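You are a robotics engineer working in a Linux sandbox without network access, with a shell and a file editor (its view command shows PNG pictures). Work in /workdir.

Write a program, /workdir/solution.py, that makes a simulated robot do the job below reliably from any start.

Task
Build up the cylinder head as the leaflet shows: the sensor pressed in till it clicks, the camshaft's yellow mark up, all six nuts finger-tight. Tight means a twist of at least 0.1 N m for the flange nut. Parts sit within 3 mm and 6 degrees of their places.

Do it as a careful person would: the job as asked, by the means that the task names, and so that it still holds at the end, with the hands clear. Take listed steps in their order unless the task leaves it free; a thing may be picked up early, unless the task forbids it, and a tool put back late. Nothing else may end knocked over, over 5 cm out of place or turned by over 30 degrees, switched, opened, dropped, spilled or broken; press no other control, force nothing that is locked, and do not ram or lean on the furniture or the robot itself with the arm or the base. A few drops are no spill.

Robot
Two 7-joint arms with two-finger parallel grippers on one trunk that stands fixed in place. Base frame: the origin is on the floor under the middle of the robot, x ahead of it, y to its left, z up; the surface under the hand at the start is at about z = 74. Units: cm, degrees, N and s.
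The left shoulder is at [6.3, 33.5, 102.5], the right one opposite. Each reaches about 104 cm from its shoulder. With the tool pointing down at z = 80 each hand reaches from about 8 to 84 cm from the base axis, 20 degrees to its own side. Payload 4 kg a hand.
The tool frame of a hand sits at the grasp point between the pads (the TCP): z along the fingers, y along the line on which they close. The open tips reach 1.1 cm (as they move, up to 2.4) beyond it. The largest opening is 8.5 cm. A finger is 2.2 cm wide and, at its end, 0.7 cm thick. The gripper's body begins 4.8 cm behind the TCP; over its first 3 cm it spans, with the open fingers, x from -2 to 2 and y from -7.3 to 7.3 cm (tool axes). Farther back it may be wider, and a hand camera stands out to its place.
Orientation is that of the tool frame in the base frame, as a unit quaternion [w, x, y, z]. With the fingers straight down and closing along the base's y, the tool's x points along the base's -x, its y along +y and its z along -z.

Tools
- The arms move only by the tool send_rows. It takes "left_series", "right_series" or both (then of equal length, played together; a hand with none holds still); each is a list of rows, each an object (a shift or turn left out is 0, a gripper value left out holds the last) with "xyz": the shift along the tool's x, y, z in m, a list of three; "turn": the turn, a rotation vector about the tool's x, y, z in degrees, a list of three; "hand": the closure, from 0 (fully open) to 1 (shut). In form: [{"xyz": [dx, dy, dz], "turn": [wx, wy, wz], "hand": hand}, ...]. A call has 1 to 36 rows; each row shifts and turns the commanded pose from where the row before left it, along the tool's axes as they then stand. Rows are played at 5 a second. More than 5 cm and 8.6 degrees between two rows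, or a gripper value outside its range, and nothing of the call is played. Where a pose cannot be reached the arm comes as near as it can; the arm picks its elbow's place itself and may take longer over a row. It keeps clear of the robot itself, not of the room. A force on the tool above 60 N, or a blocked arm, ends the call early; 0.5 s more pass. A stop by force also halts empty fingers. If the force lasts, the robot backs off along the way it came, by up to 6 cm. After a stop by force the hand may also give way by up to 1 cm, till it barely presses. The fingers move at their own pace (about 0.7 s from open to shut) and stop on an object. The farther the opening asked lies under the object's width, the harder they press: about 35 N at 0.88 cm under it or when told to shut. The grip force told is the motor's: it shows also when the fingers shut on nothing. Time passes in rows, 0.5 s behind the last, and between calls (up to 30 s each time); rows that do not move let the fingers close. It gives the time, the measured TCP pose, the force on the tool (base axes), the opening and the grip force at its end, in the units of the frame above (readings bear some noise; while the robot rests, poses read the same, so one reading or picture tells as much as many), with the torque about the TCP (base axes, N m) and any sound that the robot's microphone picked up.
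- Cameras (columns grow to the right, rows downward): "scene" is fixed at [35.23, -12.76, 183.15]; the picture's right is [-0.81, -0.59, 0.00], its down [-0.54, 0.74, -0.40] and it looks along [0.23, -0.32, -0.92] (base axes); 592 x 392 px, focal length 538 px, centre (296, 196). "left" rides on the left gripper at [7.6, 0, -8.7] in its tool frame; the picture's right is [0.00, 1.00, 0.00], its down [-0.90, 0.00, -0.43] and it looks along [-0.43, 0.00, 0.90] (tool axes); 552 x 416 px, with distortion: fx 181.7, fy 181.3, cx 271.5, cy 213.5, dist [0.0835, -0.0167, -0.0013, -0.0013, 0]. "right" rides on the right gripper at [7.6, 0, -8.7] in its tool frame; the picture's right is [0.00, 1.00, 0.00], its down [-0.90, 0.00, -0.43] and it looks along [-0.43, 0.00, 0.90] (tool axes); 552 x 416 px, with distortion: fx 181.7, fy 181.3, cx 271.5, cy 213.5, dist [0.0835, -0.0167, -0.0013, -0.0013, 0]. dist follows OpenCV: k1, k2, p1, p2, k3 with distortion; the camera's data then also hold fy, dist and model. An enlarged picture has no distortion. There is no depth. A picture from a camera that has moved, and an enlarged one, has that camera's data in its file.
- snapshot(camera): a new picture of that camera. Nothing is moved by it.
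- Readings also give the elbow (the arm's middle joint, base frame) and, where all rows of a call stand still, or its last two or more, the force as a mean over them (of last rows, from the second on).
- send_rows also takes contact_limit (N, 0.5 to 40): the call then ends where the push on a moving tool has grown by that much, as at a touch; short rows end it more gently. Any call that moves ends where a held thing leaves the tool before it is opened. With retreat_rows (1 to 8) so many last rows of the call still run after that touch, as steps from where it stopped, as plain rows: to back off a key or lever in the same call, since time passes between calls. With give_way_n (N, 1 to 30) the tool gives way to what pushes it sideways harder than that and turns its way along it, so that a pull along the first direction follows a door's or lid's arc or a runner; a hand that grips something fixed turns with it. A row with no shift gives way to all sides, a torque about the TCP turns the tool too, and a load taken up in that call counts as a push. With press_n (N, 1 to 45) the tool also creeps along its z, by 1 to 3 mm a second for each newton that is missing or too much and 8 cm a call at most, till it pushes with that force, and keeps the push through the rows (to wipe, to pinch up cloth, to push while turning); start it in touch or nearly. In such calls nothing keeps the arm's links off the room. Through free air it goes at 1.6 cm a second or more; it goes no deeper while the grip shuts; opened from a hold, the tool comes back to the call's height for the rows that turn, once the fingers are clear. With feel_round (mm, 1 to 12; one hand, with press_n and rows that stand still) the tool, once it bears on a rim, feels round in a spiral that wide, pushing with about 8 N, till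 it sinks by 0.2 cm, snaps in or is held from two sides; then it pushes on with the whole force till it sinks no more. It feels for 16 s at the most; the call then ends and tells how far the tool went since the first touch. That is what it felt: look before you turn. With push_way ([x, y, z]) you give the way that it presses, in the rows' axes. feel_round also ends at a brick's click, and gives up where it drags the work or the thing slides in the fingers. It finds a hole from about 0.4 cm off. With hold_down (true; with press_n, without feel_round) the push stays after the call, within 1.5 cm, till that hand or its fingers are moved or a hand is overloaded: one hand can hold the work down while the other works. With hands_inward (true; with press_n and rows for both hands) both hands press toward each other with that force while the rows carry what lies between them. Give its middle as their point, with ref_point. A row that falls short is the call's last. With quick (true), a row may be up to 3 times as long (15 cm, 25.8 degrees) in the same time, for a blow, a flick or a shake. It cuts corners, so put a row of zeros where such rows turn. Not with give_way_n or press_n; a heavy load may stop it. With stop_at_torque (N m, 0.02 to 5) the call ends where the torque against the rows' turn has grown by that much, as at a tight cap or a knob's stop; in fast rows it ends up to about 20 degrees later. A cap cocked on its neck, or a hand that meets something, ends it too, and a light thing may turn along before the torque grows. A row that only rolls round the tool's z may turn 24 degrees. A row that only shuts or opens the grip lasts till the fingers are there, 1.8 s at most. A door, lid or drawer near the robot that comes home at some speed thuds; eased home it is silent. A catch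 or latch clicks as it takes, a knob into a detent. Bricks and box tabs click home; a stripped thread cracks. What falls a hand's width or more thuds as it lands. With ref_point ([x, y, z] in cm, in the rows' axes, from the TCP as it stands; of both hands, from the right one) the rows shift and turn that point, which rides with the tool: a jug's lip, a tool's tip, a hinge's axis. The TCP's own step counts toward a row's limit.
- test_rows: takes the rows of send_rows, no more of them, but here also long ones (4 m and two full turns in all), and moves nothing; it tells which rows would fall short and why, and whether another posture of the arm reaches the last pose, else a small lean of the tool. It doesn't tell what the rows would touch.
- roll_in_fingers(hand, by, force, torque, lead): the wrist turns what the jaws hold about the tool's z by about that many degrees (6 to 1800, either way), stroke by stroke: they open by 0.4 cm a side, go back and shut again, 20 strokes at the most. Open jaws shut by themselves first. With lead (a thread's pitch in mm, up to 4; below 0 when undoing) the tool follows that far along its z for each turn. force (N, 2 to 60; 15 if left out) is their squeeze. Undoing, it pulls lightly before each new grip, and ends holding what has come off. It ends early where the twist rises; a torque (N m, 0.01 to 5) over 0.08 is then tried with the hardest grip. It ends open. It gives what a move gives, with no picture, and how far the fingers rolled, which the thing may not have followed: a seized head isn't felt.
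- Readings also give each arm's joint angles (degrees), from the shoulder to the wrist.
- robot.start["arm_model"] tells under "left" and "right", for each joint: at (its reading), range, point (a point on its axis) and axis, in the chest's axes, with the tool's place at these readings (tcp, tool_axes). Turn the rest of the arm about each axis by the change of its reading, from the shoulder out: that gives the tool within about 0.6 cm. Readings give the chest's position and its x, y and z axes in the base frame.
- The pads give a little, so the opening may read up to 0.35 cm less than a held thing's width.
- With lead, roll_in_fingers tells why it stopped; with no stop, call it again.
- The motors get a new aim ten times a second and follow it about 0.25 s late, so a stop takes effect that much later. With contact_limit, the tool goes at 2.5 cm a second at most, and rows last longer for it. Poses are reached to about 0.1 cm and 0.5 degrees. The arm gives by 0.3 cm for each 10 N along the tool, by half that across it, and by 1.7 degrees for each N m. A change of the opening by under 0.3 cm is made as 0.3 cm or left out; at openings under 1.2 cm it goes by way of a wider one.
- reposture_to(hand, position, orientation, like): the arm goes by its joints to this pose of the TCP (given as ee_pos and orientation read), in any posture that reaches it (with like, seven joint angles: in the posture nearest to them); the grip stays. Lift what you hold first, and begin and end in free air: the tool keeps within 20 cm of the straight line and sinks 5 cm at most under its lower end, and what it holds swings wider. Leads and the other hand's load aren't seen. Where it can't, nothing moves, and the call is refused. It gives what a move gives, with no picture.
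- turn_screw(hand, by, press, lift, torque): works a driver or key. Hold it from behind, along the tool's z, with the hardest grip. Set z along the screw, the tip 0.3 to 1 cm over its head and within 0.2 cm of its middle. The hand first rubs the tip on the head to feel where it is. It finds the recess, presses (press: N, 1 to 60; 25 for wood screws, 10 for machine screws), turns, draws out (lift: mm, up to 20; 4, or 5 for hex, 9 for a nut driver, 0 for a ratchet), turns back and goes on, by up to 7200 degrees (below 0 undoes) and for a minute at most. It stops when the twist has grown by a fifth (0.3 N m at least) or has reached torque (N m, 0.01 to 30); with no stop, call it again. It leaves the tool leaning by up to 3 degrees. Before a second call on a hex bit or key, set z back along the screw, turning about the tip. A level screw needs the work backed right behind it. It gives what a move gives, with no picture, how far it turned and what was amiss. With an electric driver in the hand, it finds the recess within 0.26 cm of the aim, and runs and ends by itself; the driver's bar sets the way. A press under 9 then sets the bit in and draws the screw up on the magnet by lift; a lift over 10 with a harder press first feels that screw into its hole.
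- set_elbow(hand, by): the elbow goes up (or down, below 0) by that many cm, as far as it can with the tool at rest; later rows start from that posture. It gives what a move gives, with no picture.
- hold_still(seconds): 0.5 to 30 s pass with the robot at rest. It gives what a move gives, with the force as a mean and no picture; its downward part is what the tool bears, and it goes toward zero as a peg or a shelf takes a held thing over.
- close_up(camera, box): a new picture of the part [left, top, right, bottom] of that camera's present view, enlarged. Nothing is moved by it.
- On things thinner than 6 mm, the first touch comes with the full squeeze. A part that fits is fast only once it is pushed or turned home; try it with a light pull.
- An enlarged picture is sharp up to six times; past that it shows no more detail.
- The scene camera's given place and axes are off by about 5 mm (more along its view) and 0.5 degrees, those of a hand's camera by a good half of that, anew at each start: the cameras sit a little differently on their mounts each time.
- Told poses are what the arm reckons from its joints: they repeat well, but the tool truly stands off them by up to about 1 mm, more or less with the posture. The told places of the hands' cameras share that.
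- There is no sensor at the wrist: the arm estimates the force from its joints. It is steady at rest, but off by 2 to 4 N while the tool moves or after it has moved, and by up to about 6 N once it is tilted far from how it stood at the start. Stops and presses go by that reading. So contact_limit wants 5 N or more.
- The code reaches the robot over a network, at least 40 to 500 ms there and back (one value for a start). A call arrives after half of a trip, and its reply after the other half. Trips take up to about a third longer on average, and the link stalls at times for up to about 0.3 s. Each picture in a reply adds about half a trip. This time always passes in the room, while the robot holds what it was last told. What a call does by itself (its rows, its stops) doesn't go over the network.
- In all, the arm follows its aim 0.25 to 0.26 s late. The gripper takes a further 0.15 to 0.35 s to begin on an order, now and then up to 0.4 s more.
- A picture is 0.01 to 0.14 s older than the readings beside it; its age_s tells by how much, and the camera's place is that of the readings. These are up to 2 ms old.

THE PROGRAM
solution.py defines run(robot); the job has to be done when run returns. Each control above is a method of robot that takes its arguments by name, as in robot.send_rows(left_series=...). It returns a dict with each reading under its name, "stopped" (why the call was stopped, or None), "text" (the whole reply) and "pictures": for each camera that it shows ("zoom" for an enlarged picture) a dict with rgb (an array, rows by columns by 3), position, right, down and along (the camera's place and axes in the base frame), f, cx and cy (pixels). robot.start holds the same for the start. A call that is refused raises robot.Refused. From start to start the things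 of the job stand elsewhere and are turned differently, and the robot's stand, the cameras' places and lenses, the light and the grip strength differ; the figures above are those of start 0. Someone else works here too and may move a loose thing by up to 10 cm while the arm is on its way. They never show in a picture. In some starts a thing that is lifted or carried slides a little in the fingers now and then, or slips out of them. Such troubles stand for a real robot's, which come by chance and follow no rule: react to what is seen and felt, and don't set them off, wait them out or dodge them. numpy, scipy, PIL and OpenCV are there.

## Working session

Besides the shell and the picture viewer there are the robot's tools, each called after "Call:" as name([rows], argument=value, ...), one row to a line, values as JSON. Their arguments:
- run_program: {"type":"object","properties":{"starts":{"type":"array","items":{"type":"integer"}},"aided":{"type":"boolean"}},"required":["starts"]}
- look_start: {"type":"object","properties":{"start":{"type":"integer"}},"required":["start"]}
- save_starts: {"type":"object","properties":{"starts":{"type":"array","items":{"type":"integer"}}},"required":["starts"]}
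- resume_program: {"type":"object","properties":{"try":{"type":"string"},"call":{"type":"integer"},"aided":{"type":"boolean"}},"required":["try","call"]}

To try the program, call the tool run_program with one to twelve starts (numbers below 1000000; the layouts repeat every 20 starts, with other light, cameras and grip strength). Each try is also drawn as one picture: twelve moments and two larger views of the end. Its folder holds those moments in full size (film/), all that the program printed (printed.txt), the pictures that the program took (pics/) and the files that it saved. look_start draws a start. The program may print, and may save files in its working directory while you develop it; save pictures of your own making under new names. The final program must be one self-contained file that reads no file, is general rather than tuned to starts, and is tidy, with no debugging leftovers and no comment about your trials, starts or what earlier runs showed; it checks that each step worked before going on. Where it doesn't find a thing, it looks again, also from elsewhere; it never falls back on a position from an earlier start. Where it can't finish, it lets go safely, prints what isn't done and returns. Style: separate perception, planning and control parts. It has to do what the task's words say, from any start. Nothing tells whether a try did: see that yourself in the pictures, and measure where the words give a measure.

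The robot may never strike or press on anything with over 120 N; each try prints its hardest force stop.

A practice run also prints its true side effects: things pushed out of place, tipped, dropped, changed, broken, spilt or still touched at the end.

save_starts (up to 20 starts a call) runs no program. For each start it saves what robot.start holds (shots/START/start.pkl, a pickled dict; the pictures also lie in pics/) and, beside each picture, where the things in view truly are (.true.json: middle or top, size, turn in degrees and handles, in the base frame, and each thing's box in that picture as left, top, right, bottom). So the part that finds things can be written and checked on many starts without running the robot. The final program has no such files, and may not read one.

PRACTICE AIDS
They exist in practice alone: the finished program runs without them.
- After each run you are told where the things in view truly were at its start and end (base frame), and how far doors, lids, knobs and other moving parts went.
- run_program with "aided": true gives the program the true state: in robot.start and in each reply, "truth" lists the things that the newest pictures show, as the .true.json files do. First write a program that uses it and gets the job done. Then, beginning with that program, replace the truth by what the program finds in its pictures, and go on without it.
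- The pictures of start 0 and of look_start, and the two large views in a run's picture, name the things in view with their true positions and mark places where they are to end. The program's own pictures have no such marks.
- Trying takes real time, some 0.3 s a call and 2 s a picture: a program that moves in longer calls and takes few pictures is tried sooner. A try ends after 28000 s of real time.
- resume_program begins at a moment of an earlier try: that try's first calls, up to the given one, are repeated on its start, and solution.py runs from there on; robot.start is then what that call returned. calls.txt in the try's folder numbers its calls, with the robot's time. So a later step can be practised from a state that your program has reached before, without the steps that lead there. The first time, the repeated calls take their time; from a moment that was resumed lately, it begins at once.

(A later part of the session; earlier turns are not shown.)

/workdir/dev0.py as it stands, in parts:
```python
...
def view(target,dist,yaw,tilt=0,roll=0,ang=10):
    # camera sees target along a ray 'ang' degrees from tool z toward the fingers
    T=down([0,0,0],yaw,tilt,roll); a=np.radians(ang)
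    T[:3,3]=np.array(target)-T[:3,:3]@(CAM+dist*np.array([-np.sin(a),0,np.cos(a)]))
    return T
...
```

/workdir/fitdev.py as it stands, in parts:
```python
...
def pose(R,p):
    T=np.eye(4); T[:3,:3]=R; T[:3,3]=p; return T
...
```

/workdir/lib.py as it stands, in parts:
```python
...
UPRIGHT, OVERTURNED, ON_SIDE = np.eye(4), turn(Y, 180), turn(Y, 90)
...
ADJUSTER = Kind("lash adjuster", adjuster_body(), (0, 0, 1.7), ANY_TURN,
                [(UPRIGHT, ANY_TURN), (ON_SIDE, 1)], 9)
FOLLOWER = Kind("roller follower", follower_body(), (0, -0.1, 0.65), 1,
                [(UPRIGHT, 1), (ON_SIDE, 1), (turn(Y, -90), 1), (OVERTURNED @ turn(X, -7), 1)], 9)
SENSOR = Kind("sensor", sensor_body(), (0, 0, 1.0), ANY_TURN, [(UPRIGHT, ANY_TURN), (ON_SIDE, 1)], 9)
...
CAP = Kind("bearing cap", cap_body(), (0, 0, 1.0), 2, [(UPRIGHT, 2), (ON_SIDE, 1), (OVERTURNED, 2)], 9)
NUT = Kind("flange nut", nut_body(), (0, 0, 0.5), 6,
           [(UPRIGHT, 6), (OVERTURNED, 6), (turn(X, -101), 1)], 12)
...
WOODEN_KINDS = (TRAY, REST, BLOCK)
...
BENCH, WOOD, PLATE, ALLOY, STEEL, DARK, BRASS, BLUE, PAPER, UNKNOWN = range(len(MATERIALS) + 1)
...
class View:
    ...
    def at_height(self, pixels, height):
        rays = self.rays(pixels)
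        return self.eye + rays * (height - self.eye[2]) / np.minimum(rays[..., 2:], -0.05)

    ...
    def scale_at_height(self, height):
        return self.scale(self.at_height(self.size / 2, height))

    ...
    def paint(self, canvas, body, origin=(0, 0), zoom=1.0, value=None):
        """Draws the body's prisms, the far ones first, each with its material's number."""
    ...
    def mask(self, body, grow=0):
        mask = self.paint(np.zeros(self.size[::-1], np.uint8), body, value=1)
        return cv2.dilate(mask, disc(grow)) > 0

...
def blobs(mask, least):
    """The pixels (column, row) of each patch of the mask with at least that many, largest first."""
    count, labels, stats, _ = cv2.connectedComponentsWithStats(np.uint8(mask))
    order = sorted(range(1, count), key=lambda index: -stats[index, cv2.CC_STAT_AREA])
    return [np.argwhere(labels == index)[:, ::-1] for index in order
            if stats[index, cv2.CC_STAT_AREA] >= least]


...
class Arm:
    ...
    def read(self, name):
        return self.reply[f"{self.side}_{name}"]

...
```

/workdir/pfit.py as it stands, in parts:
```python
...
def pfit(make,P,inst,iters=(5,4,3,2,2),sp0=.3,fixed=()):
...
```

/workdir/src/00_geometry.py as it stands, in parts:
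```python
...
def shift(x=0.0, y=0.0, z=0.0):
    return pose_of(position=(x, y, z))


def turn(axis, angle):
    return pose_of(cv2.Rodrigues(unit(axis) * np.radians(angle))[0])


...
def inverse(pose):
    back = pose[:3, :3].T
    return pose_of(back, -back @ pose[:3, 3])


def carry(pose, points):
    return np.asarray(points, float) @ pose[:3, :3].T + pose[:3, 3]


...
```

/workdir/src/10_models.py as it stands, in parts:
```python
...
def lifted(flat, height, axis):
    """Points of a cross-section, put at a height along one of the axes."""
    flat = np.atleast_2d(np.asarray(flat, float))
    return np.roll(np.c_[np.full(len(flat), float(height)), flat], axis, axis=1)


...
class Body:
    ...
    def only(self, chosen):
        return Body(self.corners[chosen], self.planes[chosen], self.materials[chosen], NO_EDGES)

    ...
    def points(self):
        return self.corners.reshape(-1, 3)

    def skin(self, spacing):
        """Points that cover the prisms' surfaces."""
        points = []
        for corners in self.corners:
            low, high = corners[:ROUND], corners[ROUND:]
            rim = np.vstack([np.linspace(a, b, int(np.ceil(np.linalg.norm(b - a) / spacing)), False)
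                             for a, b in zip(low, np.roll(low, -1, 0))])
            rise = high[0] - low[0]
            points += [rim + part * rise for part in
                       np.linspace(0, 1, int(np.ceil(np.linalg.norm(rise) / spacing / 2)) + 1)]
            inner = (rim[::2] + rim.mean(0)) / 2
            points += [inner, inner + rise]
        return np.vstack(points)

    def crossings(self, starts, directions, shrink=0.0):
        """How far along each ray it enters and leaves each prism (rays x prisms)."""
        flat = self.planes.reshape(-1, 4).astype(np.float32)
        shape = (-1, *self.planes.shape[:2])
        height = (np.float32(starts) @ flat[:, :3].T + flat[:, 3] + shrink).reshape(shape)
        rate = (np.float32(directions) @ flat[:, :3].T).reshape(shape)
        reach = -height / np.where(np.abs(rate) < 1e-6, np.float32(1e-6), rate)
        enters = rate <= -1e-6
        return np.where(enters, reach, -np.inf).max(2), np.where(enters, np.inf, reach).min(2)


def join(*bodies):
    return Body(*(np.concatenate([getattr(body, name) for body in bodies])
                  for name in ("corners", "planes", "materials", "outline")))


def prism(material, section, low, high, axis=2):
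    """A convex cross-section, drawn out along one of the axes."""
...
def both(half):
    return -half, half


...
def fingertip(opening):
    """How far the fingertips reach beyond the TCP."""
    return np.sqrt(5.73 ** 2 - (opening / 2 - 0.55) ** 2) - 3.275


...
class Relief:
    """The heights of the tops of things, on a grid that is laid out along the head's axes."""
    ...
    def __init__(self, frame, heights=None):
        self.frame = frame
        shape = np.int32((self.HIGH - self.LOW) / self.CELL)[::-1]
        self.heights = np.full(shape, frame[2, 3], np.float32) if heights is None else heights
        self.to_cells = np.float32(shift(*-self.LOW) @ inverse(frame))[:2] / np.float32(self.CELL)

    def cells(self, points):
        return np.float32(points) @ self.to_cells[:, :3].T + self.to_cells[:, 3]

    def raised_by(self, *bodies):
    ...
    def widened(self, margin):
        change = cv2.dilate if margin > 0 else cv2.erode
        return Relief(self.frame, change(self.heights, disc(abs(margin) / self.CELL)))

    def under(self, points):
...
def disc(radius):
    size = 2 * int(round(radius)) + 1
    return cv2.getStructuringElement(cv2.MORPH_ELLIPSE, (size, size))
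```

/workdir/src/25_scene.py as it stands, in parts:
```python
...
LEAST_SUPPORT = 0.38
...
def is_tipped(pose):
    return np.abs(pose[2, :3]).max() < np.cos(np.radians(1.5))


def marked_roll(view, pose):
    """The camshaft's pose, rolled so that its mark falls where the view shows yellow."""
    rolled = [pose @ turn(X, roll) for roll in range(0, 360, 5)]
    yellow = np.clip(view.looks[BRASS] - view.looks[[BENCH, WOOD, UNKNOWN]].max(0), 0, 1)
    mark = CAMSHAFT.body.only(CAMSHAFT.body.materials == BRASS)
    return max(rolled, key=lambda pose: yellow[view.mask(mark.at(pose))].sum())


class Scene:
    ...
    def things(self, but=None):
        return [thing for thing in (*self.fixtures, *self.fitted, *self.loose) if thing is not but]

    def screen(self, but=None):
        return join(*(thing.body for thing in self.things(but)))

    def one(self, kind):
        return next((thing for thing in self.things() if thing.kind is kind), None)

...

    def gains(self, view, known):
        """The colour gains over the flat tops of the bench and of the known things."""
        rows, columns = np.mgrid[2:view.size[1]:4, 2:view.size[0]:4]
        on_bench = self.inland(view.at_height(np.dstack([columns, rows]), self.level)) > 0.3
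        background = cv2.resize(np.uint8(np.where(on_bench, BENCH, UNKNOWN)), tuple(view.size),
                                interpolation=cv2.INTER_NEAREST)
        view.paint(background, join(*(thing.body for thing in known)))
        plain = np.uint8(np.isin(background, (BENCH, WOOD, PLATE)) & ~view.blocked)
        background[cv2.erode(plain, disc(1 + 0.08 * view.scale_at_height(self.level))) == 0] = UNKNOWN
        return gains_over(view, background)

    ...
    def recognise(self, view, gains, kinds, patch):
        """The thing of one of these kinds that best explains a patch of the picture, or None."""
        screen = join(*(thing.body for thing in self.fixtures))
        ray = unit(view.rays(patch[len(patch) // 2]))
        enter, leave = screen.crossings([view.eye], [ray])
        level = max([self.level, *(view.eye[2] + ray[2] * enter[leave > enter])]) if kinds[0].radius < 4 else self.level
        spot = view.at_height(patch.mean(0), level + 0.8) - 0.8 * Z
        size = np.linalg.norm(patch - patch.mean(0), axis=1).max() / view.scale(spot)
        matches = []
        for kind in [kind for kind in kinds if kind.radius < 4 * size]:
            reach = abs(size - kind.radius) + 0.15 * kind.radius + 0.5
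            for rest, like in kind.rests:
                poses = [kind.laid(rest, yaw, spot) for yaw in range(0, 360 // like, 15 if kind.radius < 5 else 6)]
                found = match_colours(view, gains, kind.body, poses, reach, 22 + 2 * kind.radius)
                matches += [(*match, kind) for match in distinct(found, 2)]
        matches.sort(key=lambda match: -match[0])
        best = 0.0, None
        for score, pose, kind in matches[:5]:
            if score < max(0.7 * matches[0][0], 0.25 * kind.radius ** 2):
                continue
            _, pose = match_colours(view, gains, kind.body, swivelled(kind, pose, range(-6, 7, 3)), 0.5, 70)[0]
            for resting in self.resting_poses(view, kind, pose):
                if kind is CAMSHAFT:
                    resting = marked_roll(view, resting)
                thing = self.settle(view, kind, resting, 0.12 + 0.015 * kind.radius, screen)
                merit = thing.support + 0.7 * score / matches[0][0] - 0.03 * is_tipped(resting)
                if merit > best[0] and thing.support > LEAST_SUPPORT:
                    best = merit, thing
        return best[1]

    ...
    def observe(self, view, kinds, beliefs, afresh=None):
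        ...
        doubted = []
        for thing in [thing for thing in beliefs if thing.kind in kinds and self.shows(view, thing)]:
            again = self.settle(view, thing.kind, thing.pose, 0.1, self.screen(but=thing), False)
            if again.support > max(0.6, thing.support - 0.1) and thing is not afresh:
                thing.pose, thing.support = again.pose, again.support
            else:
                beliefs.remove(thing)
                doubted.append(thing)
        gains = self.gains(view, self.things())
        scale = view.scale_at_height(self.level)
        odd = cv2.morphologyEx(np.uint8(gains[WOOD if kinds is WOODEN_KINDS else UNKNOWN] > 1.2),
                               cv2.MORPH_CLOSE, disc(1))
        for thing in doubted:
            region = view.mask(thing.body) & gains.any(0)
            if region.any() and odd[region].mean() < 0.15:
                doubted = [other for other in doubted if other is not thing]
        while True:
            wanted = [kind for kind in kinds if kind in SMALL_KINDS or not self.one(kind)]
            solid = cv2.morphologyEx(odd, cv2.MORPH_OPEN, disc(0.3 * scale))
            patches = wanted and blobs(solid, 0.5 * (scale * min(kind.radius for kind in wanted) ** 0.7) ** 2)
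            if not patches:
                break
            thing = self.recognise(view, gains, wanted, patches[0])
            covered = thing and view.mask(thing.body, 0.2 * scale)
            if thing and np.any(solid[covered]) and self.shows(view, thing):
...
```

```bash
cd /workdir && export OMP_NUM_THREADS=1 OPENBLAS_NUM_THREADS=1
python3 - <<'E'
s=open('src/25_scene.py').read()
s=s.replace('''                merit = thing.support + 0.7 * score / matches[0][0] - 0.03 * is_tipped(resting)
                if merit > best[0] and thing.support > LEAST_SUPPORT:
                    best = merit, thing
''','''                merit = thing.support + 0.7 * score / matches[0][0] - 0.03 * is_tipped(resting)
                if merit > best[0] and thing.support > LEAST_SUPPORT and stands_out(view, gains, thing):
                    best = merit, thing
''')
s=s.replace('''def marked_roll(''','''def stands_out(view, gains, thing):
    """Whether the thing's silhouette differs from the background; of a standing adjuster, its top."""
    body = thing.body
    if thing.kind is ADJUSTER and thing.pose[2, 2] > 0.9:
        body = body.only([-2, -1])
    region = view.mask(body)
    judged = region & gains.any(0)
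    return judged.sum() > 0.35 * region.sum() and np.mean(gains[UNKNOWN, judged] > 1) > 0.6


def marked_roll(''')
old=s[s.index("        gains = self.gains(view, self.things())"):s.index("        while True:")]
new='''        gains, scale = self.gains(view), view.scale_at_height(self.level)
        odd = np.uint8(gains[WOOD if kinds is WOODEN_KINDS else UNKNOWN] > 1.2)
        odd = cv2.morphologyEx(odd, cv2.MORPH_CLOSE, disc(1))
        regions = [view.mask(thing.body) & gains.any(0) for thing in doubted]
        doubted = [thing for thing, region in zip(doubted, regions) if odd[region].sum() >= 0.15 * region.sum()]
'''
s=s.replace(old,new)
s=s.replace("def gains(self, view, known):","def gains(self, view):").replace("view.paint(background, join(*(thing.body for thing in known)))","view.paint(background, self.screen())")
s+='''
    def unexplained(self, view, thickness):
        """The patches of the view, at least so thick, that nothing known explains, as points on the bench."""
        odd = np.uint8(self.gains(view)[UNKNOWN] > 1.2)
        odd = cv2.morphologyEx(odd, cv2.MORPH_OPEN, disc(thickness / 2 * view.scale_at_height(self.level)))
        return [view.at_height(patch, self.level) for patch in blobs(odd, 12)]

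    def note_clutter(self, view):
        """Takes every bulky thing that is not known for a tall obstacle."""
        for patch in self.unexplained(view, 4.5):
            corners = cv2.boxPoints(cv2.minAreaRect(np.float32(patch[:, :2])))
            self.clutter.append(prism("dark", corners, self.level, self.level + 24))

    def relief(self, but=None):
        """The tops of everything but that thing, with walls at the bench's sides and back."""
        relief = self.ground.raised_by(
            *self.clutter, *(thing.body for thing in (*self.fitted, *self.loose) if thing is not but))
        corners = np.int32(relief.cells(lifted(self.bench, self.level, 2)))
        free = cv2.fillConvexPoly(np.zeros(relief.heights.shape, np.uint8), corners, 1)
        front = int(relief.cells(carry(relief.frame, -7 * Y))[1])
        free[:front, corners[:, 0].min():corners[:, 0].max()] = 1
        relief.heights[free == 0] = np.maximum(relief.heights[free == 0], self.level + 14)
        return relief
'''
open('src/25_scene.py','w').write(s)

s=open('src/10_models.py').read()
s=s.replace('''    def crossings(self''','''    def contains(self, points, margin):
        """Whether each point lies in one of the prisms, or within the margin of one."""
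        heights = np.float32(points) @ np.float32(self.planes[..., :3].reshape(-1, 3).T)
        heights = heights.reshape(*heights.shape[:-1], *self.planes.shape[:2]) + np.float32(self.planes[..., 3])
        return heights.max(-1).min(-1) < margin

    def crossings(self''')
s=s.replace('''        self.to_cells = np.float32''','''        self.widenings = {}
        self.to_cells = np.float32''')
s=s.replace('''        change = cv2.dilate if margin > 0 else cv2.erode
        return Relief(self.frame, change(self.heights, disc(abs(margin) / self.CELL)))
''','''        if margin not in self.widenings:
            change = cv2.dilate if margin > 0 else cv2.erode
            self.widenings[margin] = Relief(self.frame, change(self.heights, disc(abs(margin) / self.CELL)))
        return self.widenings[margin]
''')
s=s.replace('''        return np.vstack(points)

    def contains''','''        points = np.vstack(points)
        return points[np.sort(np.unique(np.round(points / spacing * 3), return_index=True, axis=0)[1])]

    def contains''')
open('src/10_models.py','w').write(s)
E
cat > src/33_grasps.py <<'E'


# ======================================================================================
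# Planning: grasps, and the moves that bring a part to its seat
# ======================================================================================

STEEPEST_LEAN = 62
PLAY = 0.7              # how much wider than the part the fingers come and go
DETOUR = 2.5            # what it costs to set a part down and take it again
LEANS = np.unique(np.r_[np.arange(-12, 12, 3), np.arange(-60, 60, 6), np.arange(-180, 180, 12)])


@dataclass
class Faces:
    """Two opposite faces of a part. They lie across the frame's y; contact covers them in its x and z."""
    frame: np.ndarray
    width: float
    contact: np.ndarray
    enough: float           # the share of the contact that makes a firm grip
    slides: tuple = (0.0,)  # where along the frame's x the pads may sit
    leans: np.ndarray = field(default_factory=lambda: LEANS)


def covering(xs, zs):
    return np.array([(x, 0, z) for x in np.linspace(*xs, 15) for z in np.linspace(*zs, 9)])


def faces_of(kind):
    crosswise = turn(Z, -90)
    if kind is ADJUSTER:
        return [Faces(UPRIGHT, 1.2, lifted([(0, 0)], 0, 2) + np.outer(np.linspace(0.15, 2.85, 28), Z), 0.33)]
    if kind is SENSOR:
        return [Faces(UPRIGHT, 1.87, np.outer(np.linspace(0.05, 2.45, 25), Z), 0.55)]
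    if kind is NUT:
        return [Faces(UPRIGHT, 1.3, covering(both(0.37), (0.2, 1.1)), 0.7)]
    if kind is FOLLOWER:
        return [Faces(crosswise, 1.4, covering(both(2.9), (0, 1.1)), 0.22, (-2, -1, 0, 1, 2)),
                Faces(crosswise @ crosswise, 5.86, covering(both(0.7), (0, 0.8)), 0.4)]
    if kind is CAP:
        side = covering(both(3.3), (0, 1.8))
        return [Faces(crosswise, 1.8, side[np.linalg.norm(side, axis=1) > 1.25], 0.16, (-2.3, -1.2, 0, 1.2, 2.3)),
                Faces(UPRIGHT, 6.6, covering(both(0.9), (0, 1.8)), 0.45)]
    faces = []
    for spin in range(0, 360, 6):
        frame = shift(-3.5) @ turn(X, spin)
        across = carry(inverse(frame), kind.body.points[np.abs(kind.body.points[:, 0] + 3.5) < 0.6])[:, 1]
        faces.append(Faces(frame @ shift(y=(across.max() + across.min()) / 2), np.ptp(across),
                           covering(both(0.5), both(0.6)), 1.0, leans=np.arange(-36, 37, 6)))
    return faces


@dataclass
class Grasps:
    """Poses of the tool in a part's frame, each with the part's width there and a cost."""
    poses: np.ndarray
    widths: np.ndarray
    costs: np.ndarray


@lru_cache
def grasps_of(kind):
    poses, widths, costs = [], [], []
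    for faces in faces_of(kind):
        tip, contact = fingertip(faces.width), carry(faces.frame, faces.contact)
        skin = carry(inverse(faces.frame), kind.skin)
        proud = kind.skin[np.abs(skin[:, 1]) > faces.width / 2 + 0.05]
        for lean in faces.leans:
            towards = faces.frame @ turn(Y, 180 + lean)
            x, _, z = carry(inverse(towards), contact).T
            across = {round(slide * np.cos(np.radians(lean)) + side, 2) for slide in faces.slides
                      for side in (0, *both(round(1.5 * abs(np.sin(np.radians(2 * lean))) ** 0.5) * 0.25 * SIDE))}
            offsets = np.array([(x.mean() + side, 0, depth - tip) for side in across
                                for depth in np.arange(z.min() + 0.4, z.max() + 0.8, 0.15)])
E
./build.sh; rm src/33_grasps.py; ./build.sh; python3 t3.py 20 36 26 32 37 38 27 | grep -v "low\|time"
```

```text
   off flange nut [ 48.3 -83.   74.6] [-0.25  0.05 -0.06] 0.8
   off camshaft [64.1 36.7 78.1] [-0.09  0.27  0.19] 0.62
   off lash adjuster [87.9 21.1 75.8] [-14.59   4.2   -0.05] 0.52
```

```bash
cd /workdir; ls; wc -l src/*.py
```

```text
__pycache__
build.sh
bund.pkl
bund.py
dev0.py
dv.py
exp_arm.py
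fing.pkl
fitdev.py
fitfing.py
fithead.py
fithead2.py
fitparts.py
fp2.py
gmm.py
grid.py
head_p.pkl
heads.pkl
lab.py
leaf.py
lib.py
mont.py
pfit.py
pics
runs
shots
solution.py
src
start0
t1.py
t2.py
t3.py
tr.py
tri.py
v
   99 src/00_geometry.py
  396 src/10_models.py
   66 src/15_kinds.py
  312 src/20_pictures.py
  284 src/25_scene.py
   98 src/30_reach.py
   91 src/40_arm.py
 1346 total
```

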